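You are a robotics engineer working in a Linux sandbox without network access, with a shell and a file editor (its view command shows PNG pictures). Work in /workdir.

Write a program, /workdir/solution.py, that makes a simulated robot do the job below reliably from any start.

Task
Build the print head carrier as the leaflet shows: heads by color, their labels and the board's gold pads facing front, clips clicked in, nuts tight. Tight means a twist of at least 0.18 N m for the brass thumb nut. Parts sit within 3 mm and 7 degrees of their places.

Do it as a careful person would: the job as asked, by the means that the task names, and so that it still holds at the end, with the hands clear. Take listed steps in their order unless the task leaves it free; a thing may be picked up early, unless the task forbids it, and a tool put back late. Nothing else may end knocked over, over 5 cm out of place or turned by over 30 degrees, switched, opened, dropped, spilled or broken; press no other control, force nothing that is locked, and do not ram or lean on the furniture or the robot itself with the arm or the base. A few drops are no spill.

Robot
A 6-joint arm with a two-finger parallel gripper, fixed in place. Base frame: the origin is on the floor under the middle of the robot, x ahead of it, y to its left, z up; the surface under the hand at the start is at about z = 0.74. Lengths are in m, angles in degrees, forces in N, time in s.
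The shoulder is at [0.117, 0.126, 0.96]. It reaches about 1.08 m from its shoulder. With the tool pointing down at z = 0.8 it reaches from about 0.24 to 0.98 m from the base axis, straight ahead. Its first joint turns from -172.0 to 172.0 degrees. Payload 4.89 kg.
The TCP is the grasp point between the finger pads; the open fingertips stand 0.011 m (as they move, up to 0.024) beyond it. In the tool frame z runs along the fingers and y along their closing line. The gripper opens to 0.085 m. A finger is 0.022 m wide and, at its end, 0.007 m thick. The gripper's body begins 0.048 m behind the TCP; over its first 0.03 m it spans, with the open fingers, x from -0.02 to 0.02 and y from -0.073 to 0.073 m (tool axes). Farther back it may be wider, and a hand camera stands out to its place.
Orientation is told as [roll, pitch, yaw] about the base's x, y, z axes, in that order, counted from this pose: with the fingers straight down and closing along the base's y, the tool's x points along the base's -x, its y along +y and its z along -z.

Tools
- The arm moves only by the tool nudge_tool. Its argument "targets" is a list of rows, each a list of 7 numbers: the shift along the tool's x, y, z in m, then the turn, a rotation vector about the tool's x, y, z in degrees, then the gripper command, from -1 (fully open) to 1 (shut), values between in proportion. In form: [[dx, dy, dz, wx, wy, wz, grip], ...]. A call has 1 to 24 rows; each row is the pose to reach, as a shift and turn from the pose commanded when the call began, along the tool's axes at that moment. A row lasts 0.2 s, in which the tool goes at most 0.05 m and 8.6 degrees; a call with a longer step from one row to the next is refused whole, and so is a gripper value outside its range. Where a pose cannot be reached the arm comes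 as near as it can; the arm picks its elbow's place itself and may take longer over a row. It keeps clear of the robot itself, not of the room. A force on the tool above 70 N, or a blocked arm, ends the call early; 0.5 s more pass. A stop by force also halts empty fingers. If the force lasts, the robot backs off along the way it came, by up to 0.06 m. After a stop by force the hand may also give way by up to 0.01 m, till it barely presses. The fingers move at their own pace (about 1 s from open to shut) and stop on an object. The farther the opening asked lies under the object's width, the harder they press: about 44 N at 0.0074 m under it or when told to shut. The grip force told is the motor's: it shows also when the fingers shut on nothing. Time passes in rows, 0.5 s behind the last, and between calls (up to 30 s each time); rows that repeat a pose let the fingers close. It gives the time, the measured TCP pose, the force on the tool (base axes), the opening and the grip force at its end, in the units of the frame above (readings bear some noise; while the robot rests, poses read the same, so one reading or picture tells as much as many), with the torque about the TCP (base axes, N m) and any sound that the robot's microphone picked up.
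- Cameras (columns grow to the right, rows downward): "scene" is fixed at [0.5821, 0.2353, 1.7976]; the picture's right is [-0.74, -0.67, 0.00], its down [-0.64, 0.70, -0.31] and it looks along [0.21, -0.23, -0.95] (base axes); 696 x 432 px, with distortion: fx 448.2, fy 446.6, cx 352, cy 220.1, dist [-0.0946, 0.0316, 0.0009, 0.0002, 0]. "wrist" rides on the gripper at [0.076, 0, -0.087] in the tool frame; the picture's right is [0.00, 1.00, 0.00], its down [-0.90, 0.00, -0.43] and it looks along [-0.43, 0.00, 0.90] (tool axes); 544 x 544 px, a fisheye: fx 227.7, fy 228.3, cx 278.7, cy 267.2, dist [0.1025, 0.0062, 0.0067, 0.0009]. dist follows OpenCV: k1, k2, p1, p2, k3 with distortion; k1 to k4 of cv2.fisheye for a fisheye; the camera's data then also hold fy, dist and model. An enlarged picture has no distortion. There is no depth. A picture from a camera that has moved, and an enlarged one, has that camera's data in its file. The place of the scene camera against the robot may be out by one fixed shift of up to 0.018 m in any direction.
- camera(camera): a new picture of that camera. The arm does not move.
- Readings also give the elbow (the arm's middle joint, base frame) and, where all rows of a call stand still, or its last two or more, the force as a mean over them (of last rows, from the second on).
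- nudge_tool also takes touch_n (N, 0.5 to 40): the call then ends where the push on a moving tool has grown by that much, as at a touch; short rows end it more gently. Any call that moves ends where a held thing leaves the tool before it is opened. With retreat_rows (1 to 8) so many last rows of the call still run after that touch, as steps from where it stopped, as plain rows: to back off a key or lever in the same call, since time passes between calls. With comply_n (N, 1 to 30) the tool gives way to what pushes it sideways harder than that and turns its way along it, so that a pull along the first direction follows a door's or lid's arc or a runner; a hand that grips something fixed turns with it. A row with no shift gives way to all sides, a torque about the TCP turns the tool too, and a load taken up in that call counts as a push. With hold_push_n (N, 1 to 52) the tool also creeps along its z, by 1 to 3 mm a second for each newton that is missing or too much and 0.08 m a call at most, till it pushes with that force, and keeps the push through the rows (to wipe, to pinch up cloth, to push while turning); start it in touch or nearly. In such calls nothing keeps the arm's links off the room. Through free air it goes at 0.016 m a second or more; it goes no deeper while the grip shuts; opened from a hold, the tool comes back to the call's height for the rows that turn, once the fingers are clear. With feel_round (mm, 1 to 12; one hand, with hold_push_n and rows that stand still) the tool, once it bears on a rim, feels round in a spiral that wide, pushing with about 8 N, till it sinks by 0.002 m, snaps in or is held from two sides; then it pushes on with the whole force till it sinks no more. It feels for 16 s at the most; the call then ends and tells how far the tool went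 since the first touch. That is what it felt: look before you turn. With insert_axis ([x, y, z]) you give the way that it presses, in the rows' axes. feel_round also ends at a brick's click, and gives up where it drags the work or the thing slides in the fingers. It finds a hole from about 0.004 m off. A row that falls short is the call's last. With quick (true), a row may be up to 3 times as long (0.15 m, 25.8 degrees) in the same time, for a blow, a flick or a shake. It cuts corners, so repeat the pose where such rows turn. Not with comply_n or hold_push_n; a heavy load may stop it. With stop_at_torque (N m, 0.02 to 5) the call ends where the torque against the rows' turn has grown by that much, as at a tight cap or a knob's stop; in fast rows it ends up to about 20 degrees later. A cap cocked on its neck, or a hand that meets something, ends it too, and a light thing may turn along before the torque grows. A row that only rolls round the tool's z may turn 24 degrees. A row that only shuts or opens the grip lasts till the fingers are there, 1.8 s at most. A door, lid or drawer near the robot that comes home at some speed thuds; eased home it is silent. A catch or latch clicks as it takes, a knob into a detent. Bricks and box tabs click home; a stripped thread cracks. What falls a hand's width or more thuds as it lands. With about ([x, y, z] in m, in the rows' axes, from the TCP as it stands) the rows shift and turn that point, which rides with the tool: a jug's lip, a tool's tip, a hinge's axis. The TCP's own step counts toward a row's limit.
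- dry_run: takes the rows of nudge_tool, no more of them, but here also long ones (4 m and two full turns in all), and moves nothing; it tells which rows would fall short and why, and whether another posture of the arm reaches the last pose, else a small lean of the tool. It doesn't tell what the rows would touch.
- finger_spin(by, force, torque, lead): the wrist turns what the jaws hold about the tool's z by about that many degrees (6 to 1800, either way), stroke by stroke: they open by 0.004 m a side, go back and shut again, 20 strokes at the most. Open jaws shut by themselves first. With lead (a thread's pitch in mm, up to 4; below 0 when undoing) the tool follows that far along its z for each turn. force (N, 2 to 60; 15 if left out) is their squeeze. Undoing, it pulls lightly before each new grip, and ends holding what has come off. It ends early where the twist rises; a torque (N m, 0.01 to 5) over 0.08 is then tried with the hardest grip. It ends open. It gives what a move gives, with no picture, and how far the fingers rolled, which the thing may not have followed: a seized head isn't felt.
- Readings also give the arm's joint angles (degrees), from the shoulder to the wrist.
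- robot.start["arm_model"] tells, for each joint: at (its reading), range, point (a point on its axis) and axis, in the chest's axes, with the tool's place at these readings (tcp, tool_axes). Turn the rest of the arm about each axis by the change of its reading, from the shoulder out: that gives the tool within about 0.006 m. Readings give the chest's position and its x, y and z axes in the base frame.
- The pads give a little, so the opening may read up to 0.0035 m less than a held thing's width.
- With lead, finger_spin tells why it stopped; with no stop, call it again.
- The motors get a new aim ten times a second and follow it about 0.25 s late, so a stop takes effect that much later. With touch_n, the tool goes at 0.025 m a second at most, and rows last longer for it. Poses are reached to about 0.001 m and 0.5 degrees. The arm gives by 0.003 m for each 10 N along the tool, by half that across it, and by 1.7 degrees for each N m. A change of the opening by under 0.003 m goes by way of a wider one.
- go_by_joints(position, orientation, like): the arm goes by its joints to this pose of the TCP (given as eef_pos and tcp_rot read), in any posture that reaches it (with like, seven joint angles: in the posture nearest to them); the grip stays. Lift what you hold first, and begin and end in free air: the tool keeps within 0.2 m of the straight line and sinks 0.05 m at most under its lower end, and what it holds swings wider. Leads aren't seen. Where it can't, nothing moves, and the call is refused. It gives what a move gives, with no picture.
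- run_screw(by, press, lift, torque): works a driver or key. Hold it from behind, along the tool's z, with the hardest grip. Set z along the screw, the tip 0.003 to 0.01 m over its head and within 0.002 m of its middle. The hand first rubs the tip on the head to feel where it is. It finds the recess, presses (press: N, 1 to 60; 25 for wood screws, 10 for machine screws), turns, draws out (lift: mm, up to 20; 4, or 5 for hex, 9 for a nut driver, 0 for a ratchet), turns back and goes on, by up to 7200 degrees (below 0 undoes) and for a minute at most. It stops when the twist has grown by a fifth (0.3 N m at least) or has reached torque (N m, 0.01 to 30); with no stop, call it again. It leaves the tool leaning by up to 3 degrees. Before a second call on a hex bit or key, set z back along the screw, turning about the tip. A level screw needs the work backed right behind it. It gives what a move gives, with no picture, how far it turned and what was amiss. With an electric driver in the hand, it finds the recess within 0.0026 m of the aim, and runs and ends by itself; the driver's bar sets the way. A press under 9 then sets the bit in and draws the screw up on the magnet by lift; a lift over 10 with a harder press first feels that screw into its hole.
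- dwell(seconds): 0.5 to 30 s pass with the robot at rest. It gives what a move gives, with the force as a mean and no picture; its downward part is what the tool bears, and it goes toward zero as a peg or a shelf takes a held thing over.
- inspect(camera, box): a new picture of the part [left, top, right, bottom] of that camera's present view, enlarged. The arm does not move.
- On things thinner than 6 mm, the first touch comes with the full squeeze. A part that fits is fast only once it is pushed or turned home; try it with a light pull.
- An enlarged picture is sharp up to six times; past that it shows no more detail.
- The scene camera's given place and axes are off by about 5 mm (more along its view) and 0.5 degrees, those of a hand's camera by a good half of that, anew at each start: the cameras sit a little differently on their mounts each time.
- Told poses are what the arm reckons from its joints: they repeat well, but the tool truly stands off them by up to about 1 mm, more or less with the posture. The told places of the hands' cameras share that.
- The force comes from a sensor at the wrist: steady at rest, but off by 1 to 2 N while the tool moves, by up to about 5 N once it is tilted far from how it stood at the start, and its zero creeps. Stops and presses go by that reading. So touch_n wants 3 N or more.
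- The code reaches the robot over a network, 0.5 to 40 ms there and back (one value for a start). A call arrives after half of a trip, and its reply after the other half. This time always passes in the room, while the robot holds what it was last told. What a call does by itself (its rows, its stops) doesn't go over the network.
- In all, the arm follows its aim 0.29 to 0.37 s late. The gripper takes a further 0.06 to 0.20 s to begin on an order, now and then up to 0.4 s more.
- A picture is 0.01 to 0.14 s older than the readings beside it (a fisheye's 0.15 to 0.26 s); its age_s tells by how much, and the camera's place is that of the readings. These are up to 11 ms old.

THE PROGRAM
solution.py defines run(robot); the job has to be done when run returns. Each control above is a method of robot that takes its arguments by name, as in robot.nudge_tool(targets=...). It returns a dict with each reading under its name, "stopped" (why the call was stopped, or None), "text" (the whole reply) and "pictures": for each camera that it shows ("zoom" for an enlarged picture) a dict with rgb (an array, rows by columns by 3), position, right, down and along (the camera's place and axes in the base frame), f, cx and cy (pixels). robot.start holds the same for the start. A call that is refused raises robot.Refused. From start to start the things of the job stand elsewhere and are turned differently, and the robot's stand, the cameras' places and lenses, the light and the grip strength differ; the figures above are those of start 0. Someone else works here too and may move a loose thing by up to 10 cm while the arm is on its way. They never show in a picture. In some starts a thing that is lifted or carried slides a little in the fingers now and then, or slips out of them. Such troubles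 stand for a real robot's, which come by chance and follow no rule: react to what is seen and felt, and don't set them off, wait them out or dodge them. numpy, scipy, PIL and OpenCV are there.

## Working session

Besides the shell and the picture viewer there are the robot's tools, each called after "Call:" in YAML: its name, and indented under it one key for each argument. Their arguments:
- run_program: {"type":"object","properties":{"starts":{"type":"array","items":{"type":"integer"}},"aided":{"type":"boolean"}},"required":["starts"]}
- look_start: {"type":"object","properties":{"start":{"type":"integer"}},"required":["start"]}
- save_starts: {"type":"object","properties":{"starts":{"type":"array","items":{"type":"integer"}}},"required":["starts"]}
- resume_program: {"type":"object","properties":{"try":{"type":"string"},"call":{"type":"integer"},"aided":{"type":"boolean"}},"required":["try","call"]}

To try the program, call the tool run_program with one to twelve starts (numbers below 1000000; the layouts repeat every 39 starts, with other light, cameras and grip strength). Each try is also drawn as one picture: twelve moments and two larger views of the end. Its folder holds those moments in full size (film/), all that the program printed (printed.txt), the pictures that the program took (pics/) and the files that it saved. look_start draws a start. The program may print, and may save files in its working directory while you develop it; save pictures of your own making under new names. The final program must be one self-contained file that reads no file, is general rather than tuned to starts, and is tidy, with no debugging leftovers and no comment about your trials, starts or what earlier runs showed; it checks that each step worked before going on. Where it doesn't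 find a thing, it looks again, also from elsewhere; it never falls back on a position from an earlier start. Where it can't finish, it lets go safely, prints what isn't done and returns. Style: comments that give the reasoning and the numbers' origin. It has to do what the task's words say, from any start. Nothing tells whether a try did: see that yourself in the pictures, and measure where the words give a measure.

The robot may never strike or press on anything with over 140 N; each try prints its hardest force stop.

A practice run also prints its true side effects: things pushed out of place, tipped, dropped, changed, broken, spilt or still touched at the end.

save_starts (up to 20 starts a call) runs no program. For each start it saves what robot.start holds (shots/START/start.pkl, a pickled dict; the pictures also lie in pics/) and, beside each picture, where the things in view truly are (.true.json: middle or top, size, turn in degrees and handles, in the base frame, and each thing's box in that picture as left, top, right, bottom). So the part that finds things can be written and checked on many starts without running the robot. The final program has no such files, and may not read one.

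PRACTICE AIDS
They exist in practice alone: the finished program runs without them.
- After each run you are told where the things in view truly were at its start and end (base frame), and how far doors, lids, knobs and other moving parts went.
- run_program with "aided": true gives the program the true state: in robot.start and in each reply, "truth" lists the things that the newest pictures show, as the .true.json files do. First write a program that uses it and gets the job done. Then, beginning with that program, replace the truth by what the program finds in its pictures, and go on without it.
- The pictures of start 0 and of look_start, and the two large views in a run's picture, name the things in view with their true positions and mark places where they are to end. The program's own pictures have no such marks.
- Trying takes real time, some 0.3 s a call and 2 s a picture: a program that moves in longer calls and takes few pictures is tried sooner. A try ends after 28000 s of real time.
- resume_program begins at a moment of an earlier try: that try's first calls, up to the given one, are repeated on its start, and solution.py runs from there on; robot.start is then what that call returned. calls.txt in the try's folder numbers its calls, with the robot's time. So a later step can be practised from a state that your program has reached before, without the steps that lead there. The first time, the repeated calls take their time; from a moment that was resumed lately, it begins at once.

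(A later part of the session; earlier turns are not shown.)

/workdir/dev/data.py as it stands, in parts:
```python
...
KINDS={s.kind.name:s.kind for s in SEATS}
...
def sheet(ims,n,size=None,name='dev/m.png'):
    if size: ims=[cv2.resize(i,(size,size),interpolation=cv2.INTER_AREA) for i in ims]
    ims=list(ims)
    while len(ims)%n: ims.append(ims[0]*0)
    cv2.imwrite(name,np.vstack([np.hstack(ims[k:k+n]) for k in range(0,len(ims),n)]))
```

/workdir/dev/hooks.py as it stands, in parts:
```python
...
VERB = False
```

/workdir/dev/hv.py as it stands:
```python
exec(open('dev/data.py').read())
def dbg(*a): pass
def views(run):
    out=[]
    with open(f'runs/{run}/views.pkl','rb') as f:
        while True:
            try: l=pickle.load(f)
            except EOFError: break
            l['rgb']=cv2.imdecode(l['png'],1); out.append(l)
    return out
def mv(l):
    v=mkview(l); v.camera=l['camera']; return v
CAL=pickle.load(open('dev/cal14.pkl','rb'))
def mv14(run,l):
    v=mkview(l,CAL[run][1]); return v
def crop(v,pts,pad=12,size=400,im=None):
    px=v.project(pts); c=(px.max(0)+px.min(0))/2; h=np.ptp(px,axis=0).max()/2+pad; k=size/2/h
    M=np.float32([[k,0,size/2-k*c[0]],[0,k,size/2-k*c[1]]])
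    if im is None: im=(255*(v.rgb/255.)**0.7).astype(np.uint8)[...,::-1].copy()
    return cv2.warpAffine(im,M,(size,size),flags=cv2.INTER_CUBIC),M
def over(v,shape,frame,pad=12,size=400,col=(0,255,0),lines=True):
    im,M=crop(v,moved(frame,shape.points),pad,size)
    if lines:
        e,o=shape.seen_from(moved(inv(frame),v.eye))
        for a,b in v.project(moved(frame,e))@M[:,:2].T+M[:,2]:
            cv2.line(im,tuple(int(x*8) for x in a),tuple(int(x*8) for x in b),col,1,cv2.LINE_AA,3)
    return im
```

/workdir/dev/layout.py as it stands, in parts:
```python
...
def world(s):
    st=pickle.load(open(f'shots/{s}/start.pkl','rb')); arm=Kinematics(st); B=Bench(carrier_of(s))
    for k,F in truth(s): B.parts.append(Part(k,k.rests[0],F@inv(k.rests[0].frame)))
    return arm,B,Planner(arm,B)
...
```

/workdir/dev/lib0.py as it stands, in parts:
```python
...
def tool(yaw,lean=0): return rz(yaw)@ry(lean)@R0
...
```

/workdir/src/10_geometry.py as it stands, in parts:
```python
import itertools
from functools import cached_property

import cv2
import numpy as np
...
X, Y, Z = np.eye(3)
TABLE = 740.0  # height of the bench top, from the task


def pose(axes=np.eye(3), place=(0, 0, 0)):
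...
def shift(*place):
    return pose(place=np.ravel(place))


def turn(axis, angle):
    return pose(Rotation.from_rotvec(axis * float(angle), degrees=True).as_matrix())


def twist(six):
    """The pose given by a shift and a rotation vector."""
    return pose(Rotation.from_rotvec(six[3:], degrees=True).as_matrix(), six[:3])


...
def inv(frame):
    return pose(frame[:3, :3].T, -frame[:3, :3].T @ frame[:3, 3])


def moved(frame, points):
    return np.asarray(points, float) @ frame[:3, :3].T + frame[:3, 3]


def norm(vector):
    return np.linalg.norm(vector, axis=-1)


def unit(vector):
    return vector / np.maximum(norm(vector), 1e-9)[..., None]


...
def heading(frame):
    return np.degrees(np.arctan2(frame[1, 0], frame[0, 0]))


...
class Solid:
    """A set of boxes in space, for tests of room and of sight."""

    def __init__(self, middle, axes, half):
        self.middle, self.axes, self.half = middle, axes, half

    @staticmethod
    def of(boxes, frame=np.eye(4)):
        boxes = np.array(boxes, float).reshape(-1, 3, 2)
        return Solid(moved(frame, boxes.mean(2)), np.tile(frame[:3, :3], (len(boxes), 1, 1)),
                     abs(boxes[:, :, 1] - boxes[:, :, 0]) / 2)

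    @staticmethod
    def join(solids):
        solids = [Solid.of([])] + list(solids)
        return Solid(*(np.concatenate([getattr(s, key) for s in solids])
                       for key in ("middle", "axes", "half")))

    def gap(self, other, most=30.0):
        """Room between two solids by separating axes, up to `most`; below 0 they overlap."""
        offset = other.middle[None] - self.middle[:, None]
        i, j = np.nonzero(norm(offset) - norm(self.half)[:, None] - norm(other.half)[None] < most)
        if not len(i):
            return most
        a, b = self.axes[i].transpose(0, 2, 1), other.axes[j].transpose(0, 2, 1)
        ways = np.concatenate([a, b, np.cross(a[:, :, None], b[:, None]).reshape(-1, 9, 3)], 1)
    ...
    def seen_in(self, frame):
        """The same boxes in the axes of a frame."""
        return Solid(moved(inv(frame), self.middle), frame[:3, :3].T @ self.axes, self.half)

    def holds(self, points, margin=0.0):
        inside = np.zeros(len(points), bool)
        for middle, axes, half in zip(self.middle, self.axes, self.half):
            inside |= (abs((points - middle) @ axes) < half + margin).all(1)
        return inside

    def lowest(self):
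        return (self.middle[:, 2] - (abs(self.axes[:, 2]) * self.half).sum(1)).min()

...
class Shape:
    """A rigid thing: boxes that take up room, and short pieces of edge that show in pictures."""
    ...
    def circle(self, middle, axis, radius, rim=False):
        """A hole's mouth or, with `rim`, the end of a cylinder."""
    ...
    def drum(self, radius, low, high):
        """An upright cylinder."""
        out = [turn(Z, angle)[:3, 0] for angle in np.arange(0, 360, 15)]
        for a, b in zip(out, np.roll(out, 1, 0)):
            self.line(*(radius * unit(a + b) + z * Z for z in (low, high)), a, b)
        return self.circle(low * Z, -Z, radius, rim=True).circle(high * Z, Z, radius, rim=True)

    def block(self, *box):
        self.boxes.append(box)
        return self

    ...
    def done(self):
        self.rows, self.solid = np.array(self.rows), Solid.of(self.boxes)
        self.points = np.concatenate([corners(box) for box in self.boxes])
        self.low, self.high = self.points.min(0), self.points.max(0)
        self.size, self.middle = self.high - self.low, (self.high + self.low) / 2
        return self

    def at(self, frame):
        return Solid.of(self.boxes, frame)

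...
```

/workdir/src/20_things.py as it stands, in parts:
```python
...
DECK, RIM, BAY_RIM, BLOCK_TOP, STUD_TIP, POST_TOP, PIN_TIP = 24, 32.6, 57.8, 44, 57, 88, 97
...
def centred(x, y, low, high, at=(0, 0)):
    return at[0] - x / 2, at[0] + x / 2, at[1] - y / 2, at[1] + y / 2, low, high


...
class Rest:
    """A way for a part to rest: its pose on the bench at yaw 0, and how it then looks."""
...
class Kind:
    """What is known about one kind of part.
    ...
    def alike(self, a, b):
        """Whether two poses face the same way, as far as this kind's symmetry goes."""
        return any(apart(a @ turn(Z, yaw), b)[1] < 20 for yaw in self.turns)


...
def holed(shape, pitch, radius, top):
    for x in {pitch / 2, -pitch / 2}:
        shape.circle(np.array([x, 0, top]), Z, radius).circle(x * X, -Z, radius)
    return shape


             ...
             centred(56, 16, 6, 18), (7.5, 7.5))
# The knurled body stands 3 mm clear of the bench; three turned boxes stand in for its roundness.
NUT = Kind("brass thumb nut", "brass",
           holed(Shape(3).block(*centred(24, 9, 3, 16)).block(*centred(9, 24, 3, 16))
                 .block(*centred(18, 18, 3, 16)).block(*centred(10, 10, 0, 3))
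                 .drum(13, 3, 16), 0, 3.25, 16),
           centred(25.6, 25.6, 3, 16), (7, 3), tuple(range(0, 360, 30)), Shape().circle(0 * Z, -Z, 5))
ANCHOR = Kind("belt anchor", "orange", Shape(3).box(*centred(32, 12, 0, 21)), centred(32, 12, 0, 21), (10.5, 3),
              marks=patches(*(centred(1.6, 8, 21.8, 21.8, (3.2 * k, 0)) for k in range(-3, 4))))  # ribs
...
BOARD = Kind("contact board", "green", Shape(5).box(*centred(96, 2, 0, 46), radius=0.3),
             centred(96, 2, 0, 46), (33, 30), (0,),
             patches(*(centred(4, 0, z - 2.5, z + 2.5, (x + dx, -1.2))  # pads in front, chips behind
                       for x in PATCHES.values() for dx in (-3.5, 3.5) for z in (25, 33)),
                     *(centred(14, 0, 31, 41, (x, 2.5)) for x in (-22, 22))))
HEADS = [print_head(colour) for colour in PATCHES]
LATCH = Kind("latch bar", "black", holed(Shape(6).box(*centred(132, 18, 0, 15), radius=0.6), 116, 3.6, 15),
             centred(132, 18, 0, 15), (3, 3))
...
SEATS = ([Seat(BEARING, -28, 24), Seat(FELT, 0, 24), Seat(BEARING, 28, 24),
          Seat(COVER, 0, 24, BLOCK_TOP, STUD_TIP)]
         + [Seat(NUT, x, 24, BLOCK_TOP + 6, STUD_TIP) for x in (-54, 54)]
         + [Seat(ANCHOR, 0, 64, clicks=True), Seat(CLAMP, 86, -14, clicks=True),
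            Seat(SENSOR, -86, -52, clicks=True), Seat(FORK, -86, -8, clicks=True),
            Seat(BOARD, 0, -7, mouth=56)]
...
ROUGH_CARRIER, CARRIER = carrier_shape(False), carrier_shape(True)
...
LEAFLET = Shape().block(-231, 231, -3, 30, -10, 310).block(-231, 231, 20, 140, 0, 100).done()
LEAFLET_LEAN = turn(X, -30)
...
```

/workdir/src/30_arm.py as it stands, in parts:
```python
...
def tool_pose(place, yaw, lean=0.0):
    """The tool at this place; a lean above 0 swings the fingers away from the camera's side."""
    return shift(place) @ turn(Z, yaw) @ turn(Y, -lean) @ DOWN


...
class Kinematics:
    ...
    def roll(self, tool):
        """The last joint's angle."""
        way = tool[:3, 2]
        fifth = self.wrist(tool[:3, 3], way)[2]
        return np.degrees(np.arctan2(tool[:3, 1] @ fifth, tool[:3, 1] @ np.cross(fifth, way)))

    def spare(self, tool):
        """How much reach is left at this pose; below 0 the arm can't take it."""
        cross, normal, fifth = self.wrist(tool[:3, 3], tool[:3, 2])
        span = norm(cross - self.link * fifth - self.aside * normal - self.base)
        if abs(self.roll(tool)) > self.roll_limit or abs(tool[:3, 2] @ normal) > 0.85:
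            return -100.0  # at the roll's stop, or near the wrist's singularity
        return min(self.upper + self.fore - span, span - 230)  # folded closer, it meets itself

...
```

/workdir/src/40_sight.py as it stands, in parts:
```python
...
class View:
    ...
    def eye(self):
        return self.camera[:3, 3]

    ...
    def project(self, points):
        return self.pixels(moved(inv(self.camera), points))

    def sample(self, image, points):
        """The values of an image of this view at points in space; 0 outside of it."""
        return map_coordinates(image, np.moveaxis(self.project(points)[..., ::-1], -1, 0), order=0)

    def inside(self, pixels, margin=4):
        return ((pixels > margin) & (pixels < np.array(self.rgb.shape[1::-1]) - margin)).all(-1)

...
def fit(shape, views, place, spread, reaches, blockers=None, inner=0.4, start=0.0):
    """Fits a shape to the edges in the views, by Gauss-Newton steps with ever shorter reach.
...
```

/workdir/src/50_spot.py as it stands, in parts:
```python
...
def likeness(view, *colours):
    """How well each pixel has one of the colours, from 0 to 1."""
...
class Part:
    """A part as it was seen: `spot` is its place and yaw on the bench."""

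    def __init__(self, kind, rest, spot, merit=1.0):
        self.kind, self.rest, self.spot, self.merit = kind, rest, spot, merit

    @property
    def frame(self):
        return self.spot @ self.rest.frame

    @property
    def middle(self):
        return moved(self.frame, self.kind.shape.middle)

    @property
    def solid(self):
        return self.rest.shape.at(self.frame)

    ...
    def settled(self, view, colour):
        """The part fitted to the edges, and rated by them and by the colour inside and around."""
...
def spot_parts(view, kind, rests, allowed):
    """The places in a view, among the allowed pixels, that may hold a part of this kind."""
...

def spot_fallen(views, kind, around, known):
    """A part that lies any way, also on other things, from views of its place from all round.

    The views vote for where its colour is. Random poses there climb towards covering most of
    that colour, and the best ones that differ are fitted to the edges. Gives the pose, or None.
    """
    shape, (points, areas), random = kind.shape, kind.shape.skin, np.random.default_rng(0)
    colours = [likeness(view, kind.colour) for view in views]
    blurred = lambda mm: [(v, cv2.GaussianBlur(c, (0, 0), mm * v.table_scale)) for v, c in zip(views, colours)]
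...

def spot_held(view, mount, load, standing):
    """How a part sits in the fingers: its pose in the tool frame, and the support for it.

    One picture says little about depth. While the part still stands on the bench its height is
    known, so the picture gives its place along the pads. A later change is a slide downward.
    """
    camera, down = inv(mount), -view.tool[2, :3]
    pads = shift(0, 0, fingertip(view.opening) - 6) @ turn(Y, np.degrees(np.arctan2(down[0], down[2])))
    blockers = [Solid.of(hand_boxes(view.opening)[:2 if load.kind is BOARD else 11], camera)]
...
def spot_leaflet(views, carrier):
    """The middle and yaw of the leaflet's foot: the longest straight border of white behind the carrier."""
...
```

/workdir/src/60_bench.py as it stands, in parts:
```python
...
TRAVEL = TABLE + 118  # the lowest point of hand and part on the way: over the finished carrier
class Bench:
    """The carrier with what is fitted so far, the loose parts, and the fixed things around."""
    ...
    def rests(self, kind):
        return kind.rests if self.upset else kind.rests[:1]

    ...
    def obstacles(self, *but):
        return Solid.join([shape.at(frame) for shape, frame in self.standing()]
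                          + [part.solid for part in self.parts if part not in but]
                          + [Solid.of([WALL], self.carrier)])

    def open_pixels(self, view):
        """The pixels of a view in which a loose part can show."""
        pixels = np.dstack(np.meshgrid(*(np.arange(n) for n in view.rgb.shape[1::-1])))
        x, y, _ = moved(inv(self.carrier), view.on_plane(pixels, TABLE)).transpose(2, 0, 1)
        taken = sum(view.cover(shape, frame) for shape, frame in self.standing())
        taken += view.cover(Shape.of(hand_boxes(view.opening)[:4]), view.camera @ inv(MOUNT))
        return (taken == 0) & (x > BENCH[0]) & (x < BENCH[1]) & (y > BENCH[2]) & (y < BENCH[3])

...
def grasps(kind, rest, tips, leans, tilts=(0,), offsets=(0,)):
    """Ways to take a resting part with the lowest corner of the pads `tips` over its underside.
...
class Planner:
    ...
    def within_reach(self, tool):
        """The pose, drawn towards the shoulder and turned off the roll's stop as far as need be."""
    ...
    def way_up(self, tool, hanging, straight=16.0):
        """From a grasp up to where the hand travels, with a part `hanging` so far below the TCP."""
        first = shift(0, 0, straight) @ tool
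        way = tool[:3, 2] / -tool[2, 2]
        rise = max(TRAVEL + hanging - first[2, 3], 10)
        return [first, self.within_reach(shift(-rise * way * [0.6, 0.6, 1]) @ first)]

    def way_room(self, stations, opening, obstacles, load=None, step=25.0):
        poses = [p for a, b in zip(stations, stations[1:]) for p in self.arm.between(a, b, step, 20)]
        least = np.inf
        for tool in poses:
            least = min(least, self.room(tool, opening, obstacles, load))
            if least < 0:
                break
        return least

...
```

View /workdir/dev/m.png

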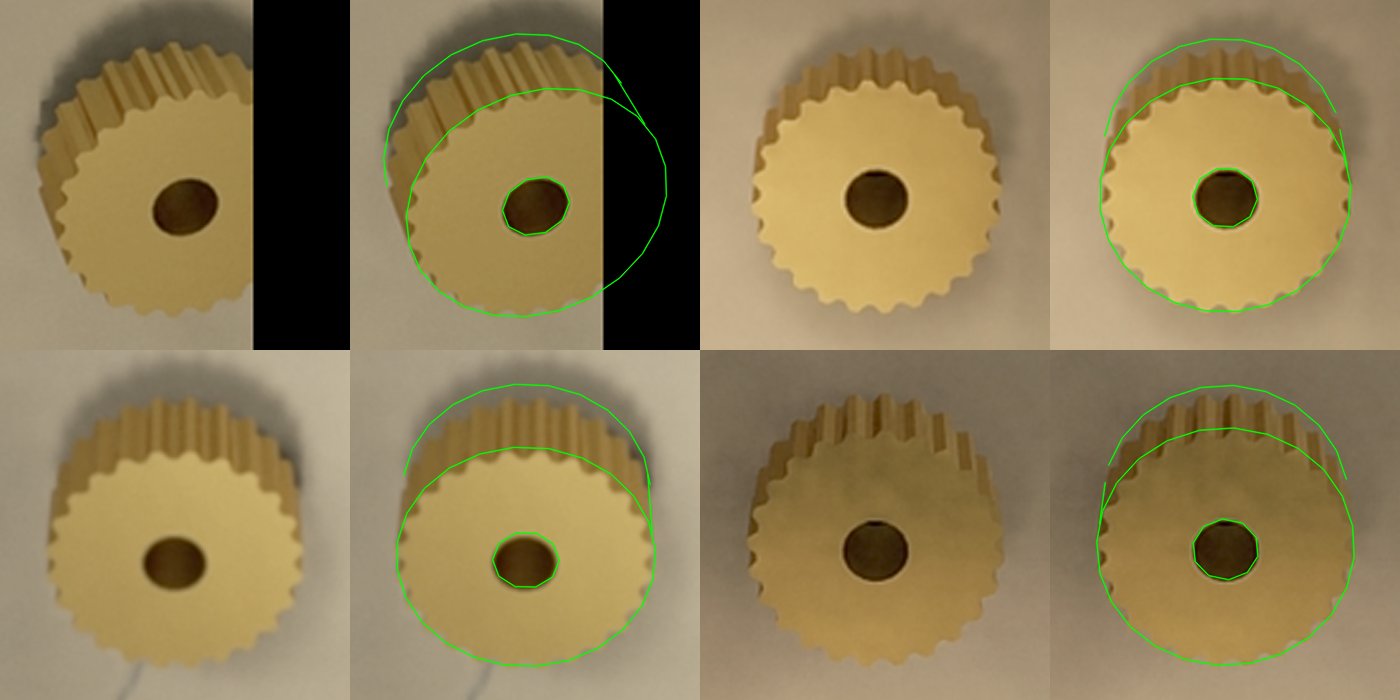

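```bash
cd /workdir; cat > dev/d3.py <<'EOF'
exec(open('dev/hv.py').read())
D=[]
for r in sorted(glob.glob('runs/021_*')):
    L=views(r[5:]); B=Bench(next(l["carrier"] for l in L if "carrier" in l))
    for l in L:
        if l['tag']=='look brass thumb nut':
            v=mv(l); c=spot_parts(v,NUT,NUT.rests[:1],B.open_pixels(v))
            if c: D.append((v,likeness(v,'brass'),max(c,key=lambda p:p.merit)))
for rad in (12.5,12.75,13):
  for low in (4,5,5.5,6,6.5,7):
    sh=holed(Shape(3).block(*centred(24, 9, low, 16)).block(*centred(9, 24, low, 16)).block(*centred(18, 18, low, 16)).block(*centred(10, 10, 0, low)).drum(rad,low,16),0,3.25,16).done()
    rest=Rest(np.eye(4),sh,('brass',))
    m=[Part(NUT,rest,p.spot).settled(v,c).merit for v,c,p in D]
    print(rad,low,np.round(np.percentile(m,[10,50,90]),2))
EOF
python3 dev/d3.py
```

```text
12.5 4 [0.57 0.74 0.87]
12.5 5 [0.64 0.77 0.81]
12.5 5.5 [0.55 0.72 0.79]
12.5 6 [0.49 0.62 0.77]
12.5 6.5 [0.35 0.54 0.7 ]
12.5 7 [0.38 0.52 0.68]
12.75 4 [0.58 0.7  0.85]
12.75 5 [0.63 0.78 0.88]
12.75 5.5 [0.72 0.85 0.91]
12.75 6 [0.62 0.85 0.91]
12.75 6.5 [0.6  0.75 0.91]
12.75 7 [0.53 0.74 0.85]
13 4 [0.31 0.58 0.74]
13 5 [0.44 0.66 0.82]
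13 5.5 [0.5  0.69 0.87]
13 6 [0.49 0.75 0.9 ]
13 6.5 [0.55 0.75 0.91]
13 7 [0.53 0.76 0.89]
```

```bash
cd /workdir; python3 - <<'EOF'
p='src/20_things.py'; s=open(p).read()
a=s.index('# The knurled body'); b=s.index('ANCHOR = ')
s=s[:a]+'''# A knurled drum on a hub; three crossed boxes stand in for the room that it takes up.
NUT = Kind("brass thumb nut", "brass",
           holed(Shape(3).drum(12.8, 5.8, 16).block(*centred(24, 9, 6, 16)).block(*centred(9, 24, 6, 16))
                 .block(*centred(18, 18, 6, 16)).block(*centred(10, 10, 0, 6)), 0, 3.25, 16),
           centred(25.6, 25.6, 6, 16), (7, 3), tuple(range(0, 360, 30)), Shape().circle(0 * Z, -Z, 5))
'''+s[b:]
open(p,'w').write(s)
p='src/50_spot.py'; s=open(p).read()
a=s.index('def spot_fallen'); b=s.index('def spot_held')
s=s[:a]+'''def covering_poses(kind, views, colours, near, random):
    """Poses near a point that cover most of a colour in all views, climbed to from random ones."""
    shape, (points, areas) = kind.shape, kind.shape.skin
    turns, places = Rotation.random(300, random), random.normal(near, 3, (300, 3))
    for step in np.geomspace(1, 0.05, 60):
        new = Rotation.from_rotvec(random.normal(0, 0.35 * step, places.shape)) * turns
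        places = np.r_[places, places + new.apply(random.normal(0, step * (3 + shape.size / 7), places.shape))]
        turns = Rotation.concatenate([turns, new])
        axes = turns.as_matrix().transpose(0, 2, 1)
        spots, faces = points @ axes + places[:, None], areas @ axes
        scores = sum((np.maximum((faces * unit(view.eye - places)[:, None]).sum(2), 0)
                      * (view.sample(colour, spots) - 0.35)).sum(1)
                     for view, colour in zip(views, colours)).reshape(2, -1)
        order = np.argsort(-scores.max(0))[:max(30, int(0.95 * scores.shape[1]))]
        order += scores.argmax(0)[order] * scores.shape[1]  # of each pair, the better one goes on
        turns, places = turns[order], places[order]
    poses = []
    for frame in map(pose, turns.as_matrix(), places):
        if not any(kind.alike(frame, other) for other in poses):
            poses.append(frame)
    return poses


def spot_fallen(views, kind, around, known):
    """A part that lies any way, also on other things, from views of its place from all round.

    The views vote for where its colour is. Poses there are fitted to the edges, and the best is
    then jolted and fitted anew some times, in case it has settled on the wrong ones.
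    """
    shape, random = kind.shape, np.random.default_rng(0)
    colours = [likeness(view, kind.colour) for view in views]
    blockers = [Solid.join([view.hand, known.seen_in(view.camera)]) for view in views]

    def blurred(mm):
        return [cv2.GaussianBlur(c, (0, 0), mm * view.table_scale) for view, c in zip(views, colours)]

    def settled(guess):
        values, support = fit(shape, views,
                              lambda v, k: inv(views[k].camera) @ guess @ twist(v) @ shift(-shape.middle),
                              [3] * 3 + [10] * 3, [3, 2.5, 2, 1.5, 1, 0.7, 0.5], blockers)
        frame = guess @ twist(values) @ shift(-shape.middle)
        solid, points = shape.at(frame), moved(frame, shape.points)
        shown = np.sort([view.inside(view.project(points)).mean() for view in views])[-3:].mean()
        possible = min(solid.gap(known), solid.lowest() - TABLE) > -3
        # Of two poses that look alike, the more upright one is likelier.
        return possible * shown * (support + 0.03 * frame[2, 2]), guess @ twist(values)

    grid = np.mgrid[-150:151:4, -150:151:4, 2:120:4].reshape(3, -1).T + [*around[:2], TABLE]
    votes = [view.sample(colour, grid) for view, colour in zip(views, blurred(np.median(shape.size) / 4.5))]
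    votes = np.sort(votes, axis=0)[1:].mean(0) * ~known.holds(grid, 2)  # it may be hidden in one view
    found = [(0.0, np.eye(4))]
    while len(found) < 4 and votes.max() > 0.25 and found[-1][0] < 0.7:
        peak = grid[votes.argmax()]
        votes *= norm(grid - peak) > max(shape.size) / 2 + 10
        best = max(map(settled, covering_poses(kind, views, blurred(0.7), peak, random)[:8]), key=first)
        for _ in range(20):
            best = max(best, settled(best[1] @ twist(random.normal(0, [*shape.size / 12, 8, 4, 4]))), key=first)
        found.append(best)
        dbg("fallen", peak, best[0], best[1][:3, 3], best[1][2, 2])  #DBG
    merit, frame = max(found, key=first)
    return Part.lying(kind, frame @ shift(-shape.middle), merit)


'''+s[b:]
s=s.replace('''    @property
    def frame(self):
        return self.spot @ self.rest.frame
''','''    @staticmethod
    def lying(kind, frame, merit):
        """A part in any pose; its spot is then as little tilted as its rests allow."""
        ways = [(frame @ turn(Z, yaw) @ inv(rest.frame), rest)
                for rest in kind.rests if rest is not BOARD.rests[0] for yaw in kind.turns]
        spot, rest = max(ways, key=lambda way: way[0][2, 2])
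        return Part(kind, rest, spot, merit)

    @property
    def frame(self):
        return self.spot @ self.rest.frame
''')
open(p,'w').write(s)
p='src/10_geometry.py'; s=open(p).read()
s=s.replace('''from functools import cached_property
''','''from functools import cached_property
from operator import itemgetter
''').replace('''TABLE = 740.0  # height of the bench top, from the task
''','''TABLE = 740.0  # height of the bench top, from the task
first = itemgetter(0)
''')
open(p,'w').write(s)
EOF
sed -i 's/key=first/key=itemgetter(0)/g' src/50_spot.py; sed -i '/^first = itemgetter/d' src/10_geometry.py
cat > dev/d2.py <<'EOF'
exec(open('dev/hv.py').read())
import sys,time
ims=[]; VERB=len(sys.argv)>2
def dbg(*a):
    if VERB: print('   ',*[np.round(x,2) for x in a[1:]])
for run in sys.argv[1].split(','):
    LL=views(run); L=[l for l in LL if l['tag']=='drop']; C=L[0]['carrier']; B=Bench(C)
    B.fixtures.append((LEAFLET,spot_leaflet([mv(l) for l in LL if l['tag']=='survey'][:9],C)@LEAFLET_LEAN))
    for i in range(0,len(L),4):
        l=L[i]; kind=KINDS[l['kind']]
        if len(sys.argv)>2 and not any(a in kind.name for a in sys.argv[2:]): continue
        tr={tuple(t['centre']):t for m in L[i:i+4] for t in m['truth'] if t['name']==kind.name}.values()
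        tr=[t for t in tr if (abs(moved(inv(C),1000*np.array(t['centre']))[:2])<[190,190]).all()]
        V=[mv(m) for m in L[i:i+4]]; t0=time.time()
        p=spot_fallen(V,kind,C[:3,3],B.obstacles()); fr=p.frame
        if not tr: print(run,kind.name,'absent',round(p.merit,2)); continue
        mid=moved(fr,kind.shape.middle); t=min(tr,key=lambda t:norm(1000*np.array(t['centre'])-mid))
        print(run,kind.name,round(p.merit,2),mid-1000*np.array(t['centre']),'tilt',round(np.degrees(np.arccos(fr[2,2]))),t['tilt'],f'{time.time()-t0:.1f}s')
        ims.append(over(V[0],kind.shape,fr,25,260))
sheet(ims,6)
EOF
python3 dev/d2.py 022_start40,022_start41; python3 dev/b1.py '021_*' 2>&1 | grep nut; head -20 dev/b6.py
```

```text
022_start40 rod bearing 0.77 [0.45 0.41 0.46] tilt 89 90 4.5s
022_start40 oil felt 0.82 [ 0.19  0.27 -0.6 ] tilt 50 90 4.9s
022_start40 rod bearing 0.83 [-0.08  0.85  0.11] tilt 1 180 3.5s
022_start40 bearing cover 0.84 [ 0.81  1.21 -0.69] tilt 7 7 10.9s
022_start40 brass thumb nut 0.48 [ -80.43 -151.22   32.94] tilt 118 90 3.0s
022_start40 brass thumb nut 0.85 [ 0.61  0.17 -0.92] tilt 40 42 3.4s
022_start40 belt anchor 0.83 [-0.07  0.39 -1.15] tilt 50 49 3.7s
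022_start40 cable clamp 0.86 [ 0.16  0.16 -0.62] tilt 25 24 3.6s
022_start40 line sensor absent 0.0
022_start40 encoder fork 0.28 [ 6.63 -8.12  8.77] tilt 167 75 10.0s
022_start40 contact board 0.8 [ 0.12  1.01 -0.  ] tilt 90 90 4.5s
022_start40 black print head 0.5 [  3.07 -12.92  -0.54] tilt 88 88 13.3s
022_start40 cyan print head 0.0 [-782. -276. -750.] tilt 0 90 10.5s
022_start40 magenta print head 0.0 [-925. -181. -772.] tilt 0 0 9.1s
022_start40 yellow print head absent 0.13
022_start40 latch bar 0.0 [-828. -155. -797.] tilt 0 144 9.5s
022_start41 rod bearing 0.18 [-138.6   304.8    31.35] tilt 121 90 9.7s
022_start41 oil felt 0.88 [0.7  0.82 0.11] tilt 2 0 4.4s
022_start41 rod bearing 0.85 [0.97 0.98 0.32] tilt 52 52 3.9s
022_start41 bearing cover 0.74 [ 0.69  0.95 -0.52] tilt 2 3 14.0s
022_start41 brass thumb nut 0.45 [-86.06 -96.55  30.01] tilt 59 180 4.2s
022_start41 brass thumb nut 0.66 [ 1.75  5.9  -1.55] tilt 92 90 11.0s
022_start41 belt anchor 0.93 [ 1.32  0.12 -0.64] tilt 1 0 3.7s
022_start41 cable clamp 0.32 [ 5.05 18.16 17.93] tilt 92 90 10.7s
022_start41 line sensor absent 0.22
022_start41 encoder fork 0.69 [ 0.32  0.72 -0.15] tilt 79 77 16.2s
022_start41 contact board 0.77 [0.1  0.66 0.03] tilt 0 0 4.9s
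022_start41 black print head absent 0.0
022_start41 cyan print head 0.17 [82.4  12.15 79.23] tilt 37 90 11.6s
022_start41 magenta print head absent 0.0
022_start41 yellow print head 0.51 [ 1.33  1.43 -0.15] tilt 89 90 14.4s
022_start41 latch bar 0.58 [ 0.86  0.49 -1.25] tilt 162 17 12.5s
021_start10 42 brass thumb nut moved 0 0.55 1.55
021_start10 43 brass thumb nut moved 0 0.81 1.81
021_start13 40 brass thumb nut none
021_start13 45 brass thumb nut none
021_start14 42 brass thumb nut moved 0 0.74 1.74
021_start14 43 brass thumb nut moved 0 0.82 1.82
021_start16 43 brass thumb nut moved 0 0.81 1.81
021_start16 44 brass thumb nut moved 0 0.7 1.7
021_start4 38 brass thumb nut none
021_start8 39 brass thumb nut moved 0 0.73 1.73
brass thumb nut      20 min [0.61 1.61] med [0.86 1.86 0.96 4.65 0.35] max [ 2.16 14.72]
exec(open('dev/hv.py').read())
last=[0]
def dbg(*a): last[0]=a
st={}
for r in sorted(glob.glob('runs/014_*')):
    run=r[5:]; L=views(run); mount=MOUNT@CAL[run][1]
    for i,l in enumerate(L):
        if l['tag'] not in 'AB': continue
        k=KINDS[l['kind']]; v=mv14(run,l)
        if l['tag']=='A':
            load=Load(k,k.rests[0],l['held'],0); h,s=spot_held(v,mount,load,True); A=np.r_[last[0][2],s]; load.held=h if s>.6 else load.held
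            if s<.7: print(run,i,k.name,'A',A)
        else:
            h,s=spot_held(v,mount,load,False); Bv=np.r_[last[0][2],s]; st.setdefault(k.name,[]).append(np.r_[A[[0,6]],Bv[[0,2,4,6]]])
            if s<.8 or abs(Bv[2])>.5 or abs(Bv[0])>.5 or abs(Bv[4])>.7: print(run,i,k.name,'A',A[[0,2,6]],'B',Bv[[0,2,4,6]])
for k,a in st.items(): print(f'{k:20s} med',np.median(a,0),'sd',np.std(a,0))
```

```bash
cd /workdir; cat dev/layout.py; cat > dev/d4.py <<'EOF'
exec(open('dev/layout.py').read())
for s in range(20):
    w=world(s); arm,B=w[0],w[1]
    b=next(p for p in B.parts if p.kind is BOARD)
    t=tool_pose([*b.middle[:2],TABLE+23],0)
    print(s,b.middle[:2].round(),moved(inv(B.carrier),b.middle)[:2].round(),'yaw',round(heading(b.frame)),'spare',round(arm.spare(t)))
EOF
python3 dev/d4.py
```

```text
exec(open('dev/hv.py').read())
def carrier_of(s):
    import os
    if os.path.exists('dev/carriers.pkl'): return pickle.load(open('dev/carriers.pkl','rb'))[s]
    out={}
    for k in range(20):
        st=pickle.load(open(f'shots/{k}/start.pkl','rb')); pic=st['pictures']['scene']
        # locate the carrier in the scene picture by its grey plate: best of a 50 mm grid
        R=np.c_[pic['right'],pic['down'],pic['along']]; P=np.array(pic['position'])*1000; im=pic['rgb'].astype(np.float32)
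        best=[]
        for x in (709,759,809,859,909):
            for y in (-135,-85,-35,15,65,115,165,215):
                g=np.array([[x+a,y+b,750] for a in range(-75,76,10) for b in range(-105,106,10)],float)
                q=(g-P)@R; px=np.int32(pic['f']*q[:,:2]/q[:,2:]+[pic['cx'],pic['cy']]); px=np.clip(px,0,[im.shape[1]-1,im.shape[0]-1])
                c=im[px[:,1],px[:,0]]; best.append((np.mean(np.log((c[:,2]+10)/(c[:,0]+10))),x,y))
        out[k]=on_table(*max(best)[1:],-90)
    pickle.dump(out,open('dev/carriers.pkl','wb')); return out[s]
def world(s):
    st=pickle.load(open(f'shots/{s}/start.pkl','rb')); arm=Kinematics(st); B=Bench(carrier_of(s))
    for k,F in truth(s): B.parts.append(Part(k,k.rests[0],F@inv(k.rests[0].frame)))
    return arm,B,Planner(arm,B)
def lean_tilt(tool): return np.degrees(np.arcsin(tool[2,0])).round(),np.degrees(np.arcsin(tool[2,1])).round()
def play(P,B,out,seats=SEATS):
    for seat in seats:
        for n in range(6):
            part=min((p for p in B.parts if p.kind is seat.kind),key=lambda p:norm(p.middle-P.arm.base))
            d=P.direct(part,seat)
            if d:
                lt=lean_tilt(part.frame@d[0].taking)
                if lt[1]: out.append(f'{seat.kind.name} tilt {lt}')
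                B.parts.remove(part); B.fitted.append(seat)
                if seat.kind is BOARD: B.fixtures.append((STAND,part.frame))
                break
            m=P.restage(part)
            if not m:
                nb=P.blocker(part,seat); out.append(f'{seat.kind.name} blocked by {nb and nb.kind.name}'); part=nb; m=nb and P.restage(nb)
                if not m: out.append('FAIL'); return
            out.append(f'{part.kind.name.split()[-1]}>{lean_tilt(part.frame@m[0].taking)}' + (f' t{part.rest.tipped}{m[3].tipped} {lean_tilt(m[2]@m[0].holding)} c{m[0].cost:.0f}' if part.rest.tipped else ''))
            B.parts.remove(part); B.parts.append(Part(part.kind,m[3],m[2]@inv(m[3].frame)))
        else: out.append('LOOP'); return
0 [929. 220.] [-255.   70.] yaw -107 spare 30
1 [833. 337.] [-222.   24.] yaw -66 spare 83
2 [853. 283.] [-218.   44.] yaw -90 spare 84
3 [839. 229.] [-214.   30.] yaw -91 spare 115
4 [909. 304.] [-189.  100.] yaw -75 spare 24
5 [821. 288.] [-273.  112.] yaw -54 spare 113
6 [905. 287.] [-172.   46.] yaw -84 spare 33
7 [821. 408.] [-243.  112.] yaw -111 spare 63
8 [955. 426.] [-261.  146.] yaw -72 spare -66
9 [839. 344.] [-279.  -20.] yaw -64 spare 75
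10 [848. 306.] [-191.   39.] yaw -117 spare 81
11 [714. 354.] [-239.  -45.] yaw -70 spare 184
12 [954. 234.] [-169.  145.] yaw -55 spare 1
13 [836. 359.] [-244.  -23.] yaw -68 spare 71
14 [807. 399.] [-284.   -2.] yaw -103 spare 79
15 [1020.  321.] [-256.  161.] yaw -77 spare -87
16 [1004.  263.] [-148.  145.] yaw -80 spare -55
17 [756. 411.] [-246.   -3.] yaw -92 spare 119
18 [955. 246.] [-131.  146.] yaw -113 spare -3
19 [725. 321.] [-256.   16.] yaw -72 spare 189
```

```bash
cd /workdir; cat dev/t5.py | head -30; python3 - <<'EOF'
p='src/60_bench.py'; s=open(p).read()
s=s.replace('''        first = shift(0, 0, straight) @ tool
''','''        first = shift(straight * unit(Z - tool[2, 1] * tool[:3, 1])) @ tool  # along the pads
''')
open(p,'w').write(s)
EOF
cat > dev/d5.py <<'EOF'
exec(open('dev/layout.py').read())
up=Rest(np.eye(4),BOARD.shape,('green',))
print([r.frame[:3,:3].round() for r in BOARD.rests])
for s in range(20):
    arm,B,P=world(s)
    B.fitted=SEATS[:10]; B.parts=[p for p in B.parts if p.kind in HEADS+[LATCH]]
    frame=B.carrier@shift(0,-29.3,BAY_RIM+1)@turn(X,90)
    out=[]
    for p in (25,30):
      best=(-200,)
      for g in grasps(BOARD,up,35,(0,10,-10,20,-20)):
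        if g.cost>4.9+400/200+2: continue
        tk=turn(X,-p*np.sign(frame[2,1]))@shift(0,0,-5)@g.holding; tool=frame@tk; op=2*46*np.sin(np.radians(p))+9
        room=P.way_room([tool,tool]+P.way_up(tool,57),op,Solid.join([q.solid for q in B.parts]))
        fix=P.way_room([tool,tool]+P.way_up(tool,57),op,CARRIER.at(B.carrier))
        best=max(best,(round(min(room,fix),1),round(-g.cost,1),round(fix,1),round(arm.roll(tool))))
      out.append(best)
    print(s,out)
EOF
python3 dev/d5.py
```

```text
exec(open('dev/layout.py').read())
arm,B,P=world(17); print(arm.tool,arm.link,arm.upper,arm.fore,arm.aside,arm.base)
print(sorted({tuple(carrier_of(s)[:2,3]) for s in range(20)}))
for cx,cy in ((709,65),(759,165),(809,115),(859,65),(859,165)):
  C=on_table(cx,cy,-90)
  for p in (15,20,25,30,35):
    out=[]
    for side in (1,-1):
        d=np.array([0,np.cos(np.radians(p)),-np.sin(np.radians(p))]); n=np.cross(X,d); F=np.array([0,-59.3-18+46,58.8])
        tool=C@pose(np.c_[np.cross(side*n,d),side*n,d],F-(33.5+24.5)*d)
        w=2*46*np.sin(np.radians(p))+9; L=arm.links(tool)
        out.append(f'spare {arm.spare(tool):4.0f} roll {arm.roll(tool):4.0f} hand low {Solid.of(hand_boxes(w),tool).lowest()-740:3.0f} gap {Solid.of(hand_boxes(w),tool).gap(CARRIER.at(C)):.1f} links low {L.lowest()-740:3.0f} at x {L.middle[1][0]-cx:.0f}')
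    print(cx,cy,p,out)
[array([[1., 0., 0.],
       [0., 1., 0.],
       [0., 0., 1.]]), array([[ 1.,  0.,  0.],
       [ 0.,  0., -1.],
       [ 0.,  1.,  0.]]), array([[ 1.,  0.,  0.],
       [ 0.,  0.,  1.],
       [ 0., -1.,  0.]])]
0 [(np.float64(10.0), np.float64(-1.5), np.float64(10.0), 82), (12, np.float64(-1.5), 12, 80)]
1 [(np.float64(10.0), np.float64(-1.5), np.float64(10.0), 89), (12, np.float64(-1.5), 12, 89)]
2 [(np.float64(10.0), np.float64(-1.5), np.float64(10.0), 86), (12, np.float64(-1.5), 12, 86)]
3 [(np.float64(10.0), np.float64(-1.5), np.float64(10.0), 83), (12, np.float64(-1.5), 12, 82)]
4 [(np.float64(10.0), np.float64(-1.5), np.float64(10.0), 89), (12, np.float64(-1.5), 12, 89)]
5 [(-100.0, np.float64(-1.5), -100.0, 81), (-100.0, np.float64(-1.5), -100.0, 80)]
6 [(np.float64(10.0), np.float64(-1.5), np.float64(10.0), 89), (12, np.float64(-1.5), 12, 89)]
7 [(np.float64(10.0), np.float64(-4.0), np.float64(10.0), 95), (12, np.float64(-4.0), 12, 96)]
8 [(np.float64(10.0), np.float64(-1.5), np.float64(10.0), 92), (12, np.float64(-1.5), 12, 92)]
9 [(np.float64(10.0), np.float64(-1.5), np.float64(10.0), 87), (12, np.float64(-1.5), 12, 86)]
10 [(np.float64(10.0), np.float64(-1.5), np.float64(10.0), 89), (12, np.float64(-1.5), 12, 89)]
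11 [(np.float64(10.0), np.float64(-4.0), np.float64(10.0), 92), (12, np.float64(-1.5), 12, 89)]
12 [(np.float64(10.0), np.float64(-1.5), np.float64(10.0), 86), (12, np.float64(-1.5), 12, 86)]
13 [(np.float64(10.0), np.float64(-1.5), np.float64(10.0), 89), (12, np.float64(-1.5), 12, 89)]
14 [(np.float64(10.0), np.float64(-1.5), np.float64(10.0), 89), (12, np.float64(-1.5), 12, 89)]
15 [(np.float64(10.0), np.float64(-1.5), np.float64(10.0), 87), (12, np.float64(-1.5), 12, 86)]
16 [(np.float64(10.0), np.float64(-1.5), np.float64(10.0), 89), (12, np.float64(-1.5), 12, 89)]
17 [(np.float64(10.0), np.float64(-1.5), np.float64(10.0), 92), (12, np.float64(-1.5), 12, 92)]
18 [(np.float64(10.0), np.float64(-1.5), np.float64(10.0), 89), (12, np.float64(-1.5), 12, 89)]
19 [(-100.0, np.float64(-1.5), -100.0, 85), (12, np.float64(-6.4), 12, 92)]
```

```bash
cd /workdir; python3 - <<'EOF'
p='src/60_bench.py'; s=open(p).read()
a=s.index('        first = shift(straight * unit'); b=s.index('    def way_room')
s=s[:a]+'''        up = Z - tool[2, 1] * tool[:3, 1]  # at first along the pads, in case they are tilted
        first = shift(straight * up / max(up[2], 0.1)) @ tool
        rise = max(TRAVEL + hanging - first[2, 3], 10)
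        return [first, self.within_reach(shift(rise * (Z - tool[:3, 2] * [0.7, 0.7, 0])) @ first)]

'''+s[b:]
open(p,'w').write(s)
EOF
cat >> dev/d5.py <<'EOF'
    if best[0]<5 or out[0][0]<5:
        g=min(grasps(BOARD,up,35,(0,)),key=lambda g:g.cost)
        for p in (25,30):
            tool=frame@turn(X,-p*np.sign(frame[2,1]))@shift(0,0,-5)@g.holding
            print('   ',B.carrier[:2,3],[round(arm.spare(t)) for t in [tool]+P.way_up(tool,57)])
EOF
python3 dev/d5.py | sed 's/np.float64//g' | grep -v "(10.0), (-1.5)"
```

```text
[array([[1., 0., 0.],
       [0., 1., 0.],
       [0., 0., 1.]]), array([[ 1.,  0.,  0.],
       [ 0.,  0., -1.],
       [ 0.,  1.,  0.]]), array([[ 1.,  0.,  0.],
       [ 0.,  0.,  1.],
       [ 0., -1.,  0.]])]
5 [((9.9), (-6.4), (9.9), 88), (12, (-6.4), 12, 88)]
19 [((9.9), (-6.4), (9.9), 92), (12, (-4.0), 12, 88)]
```

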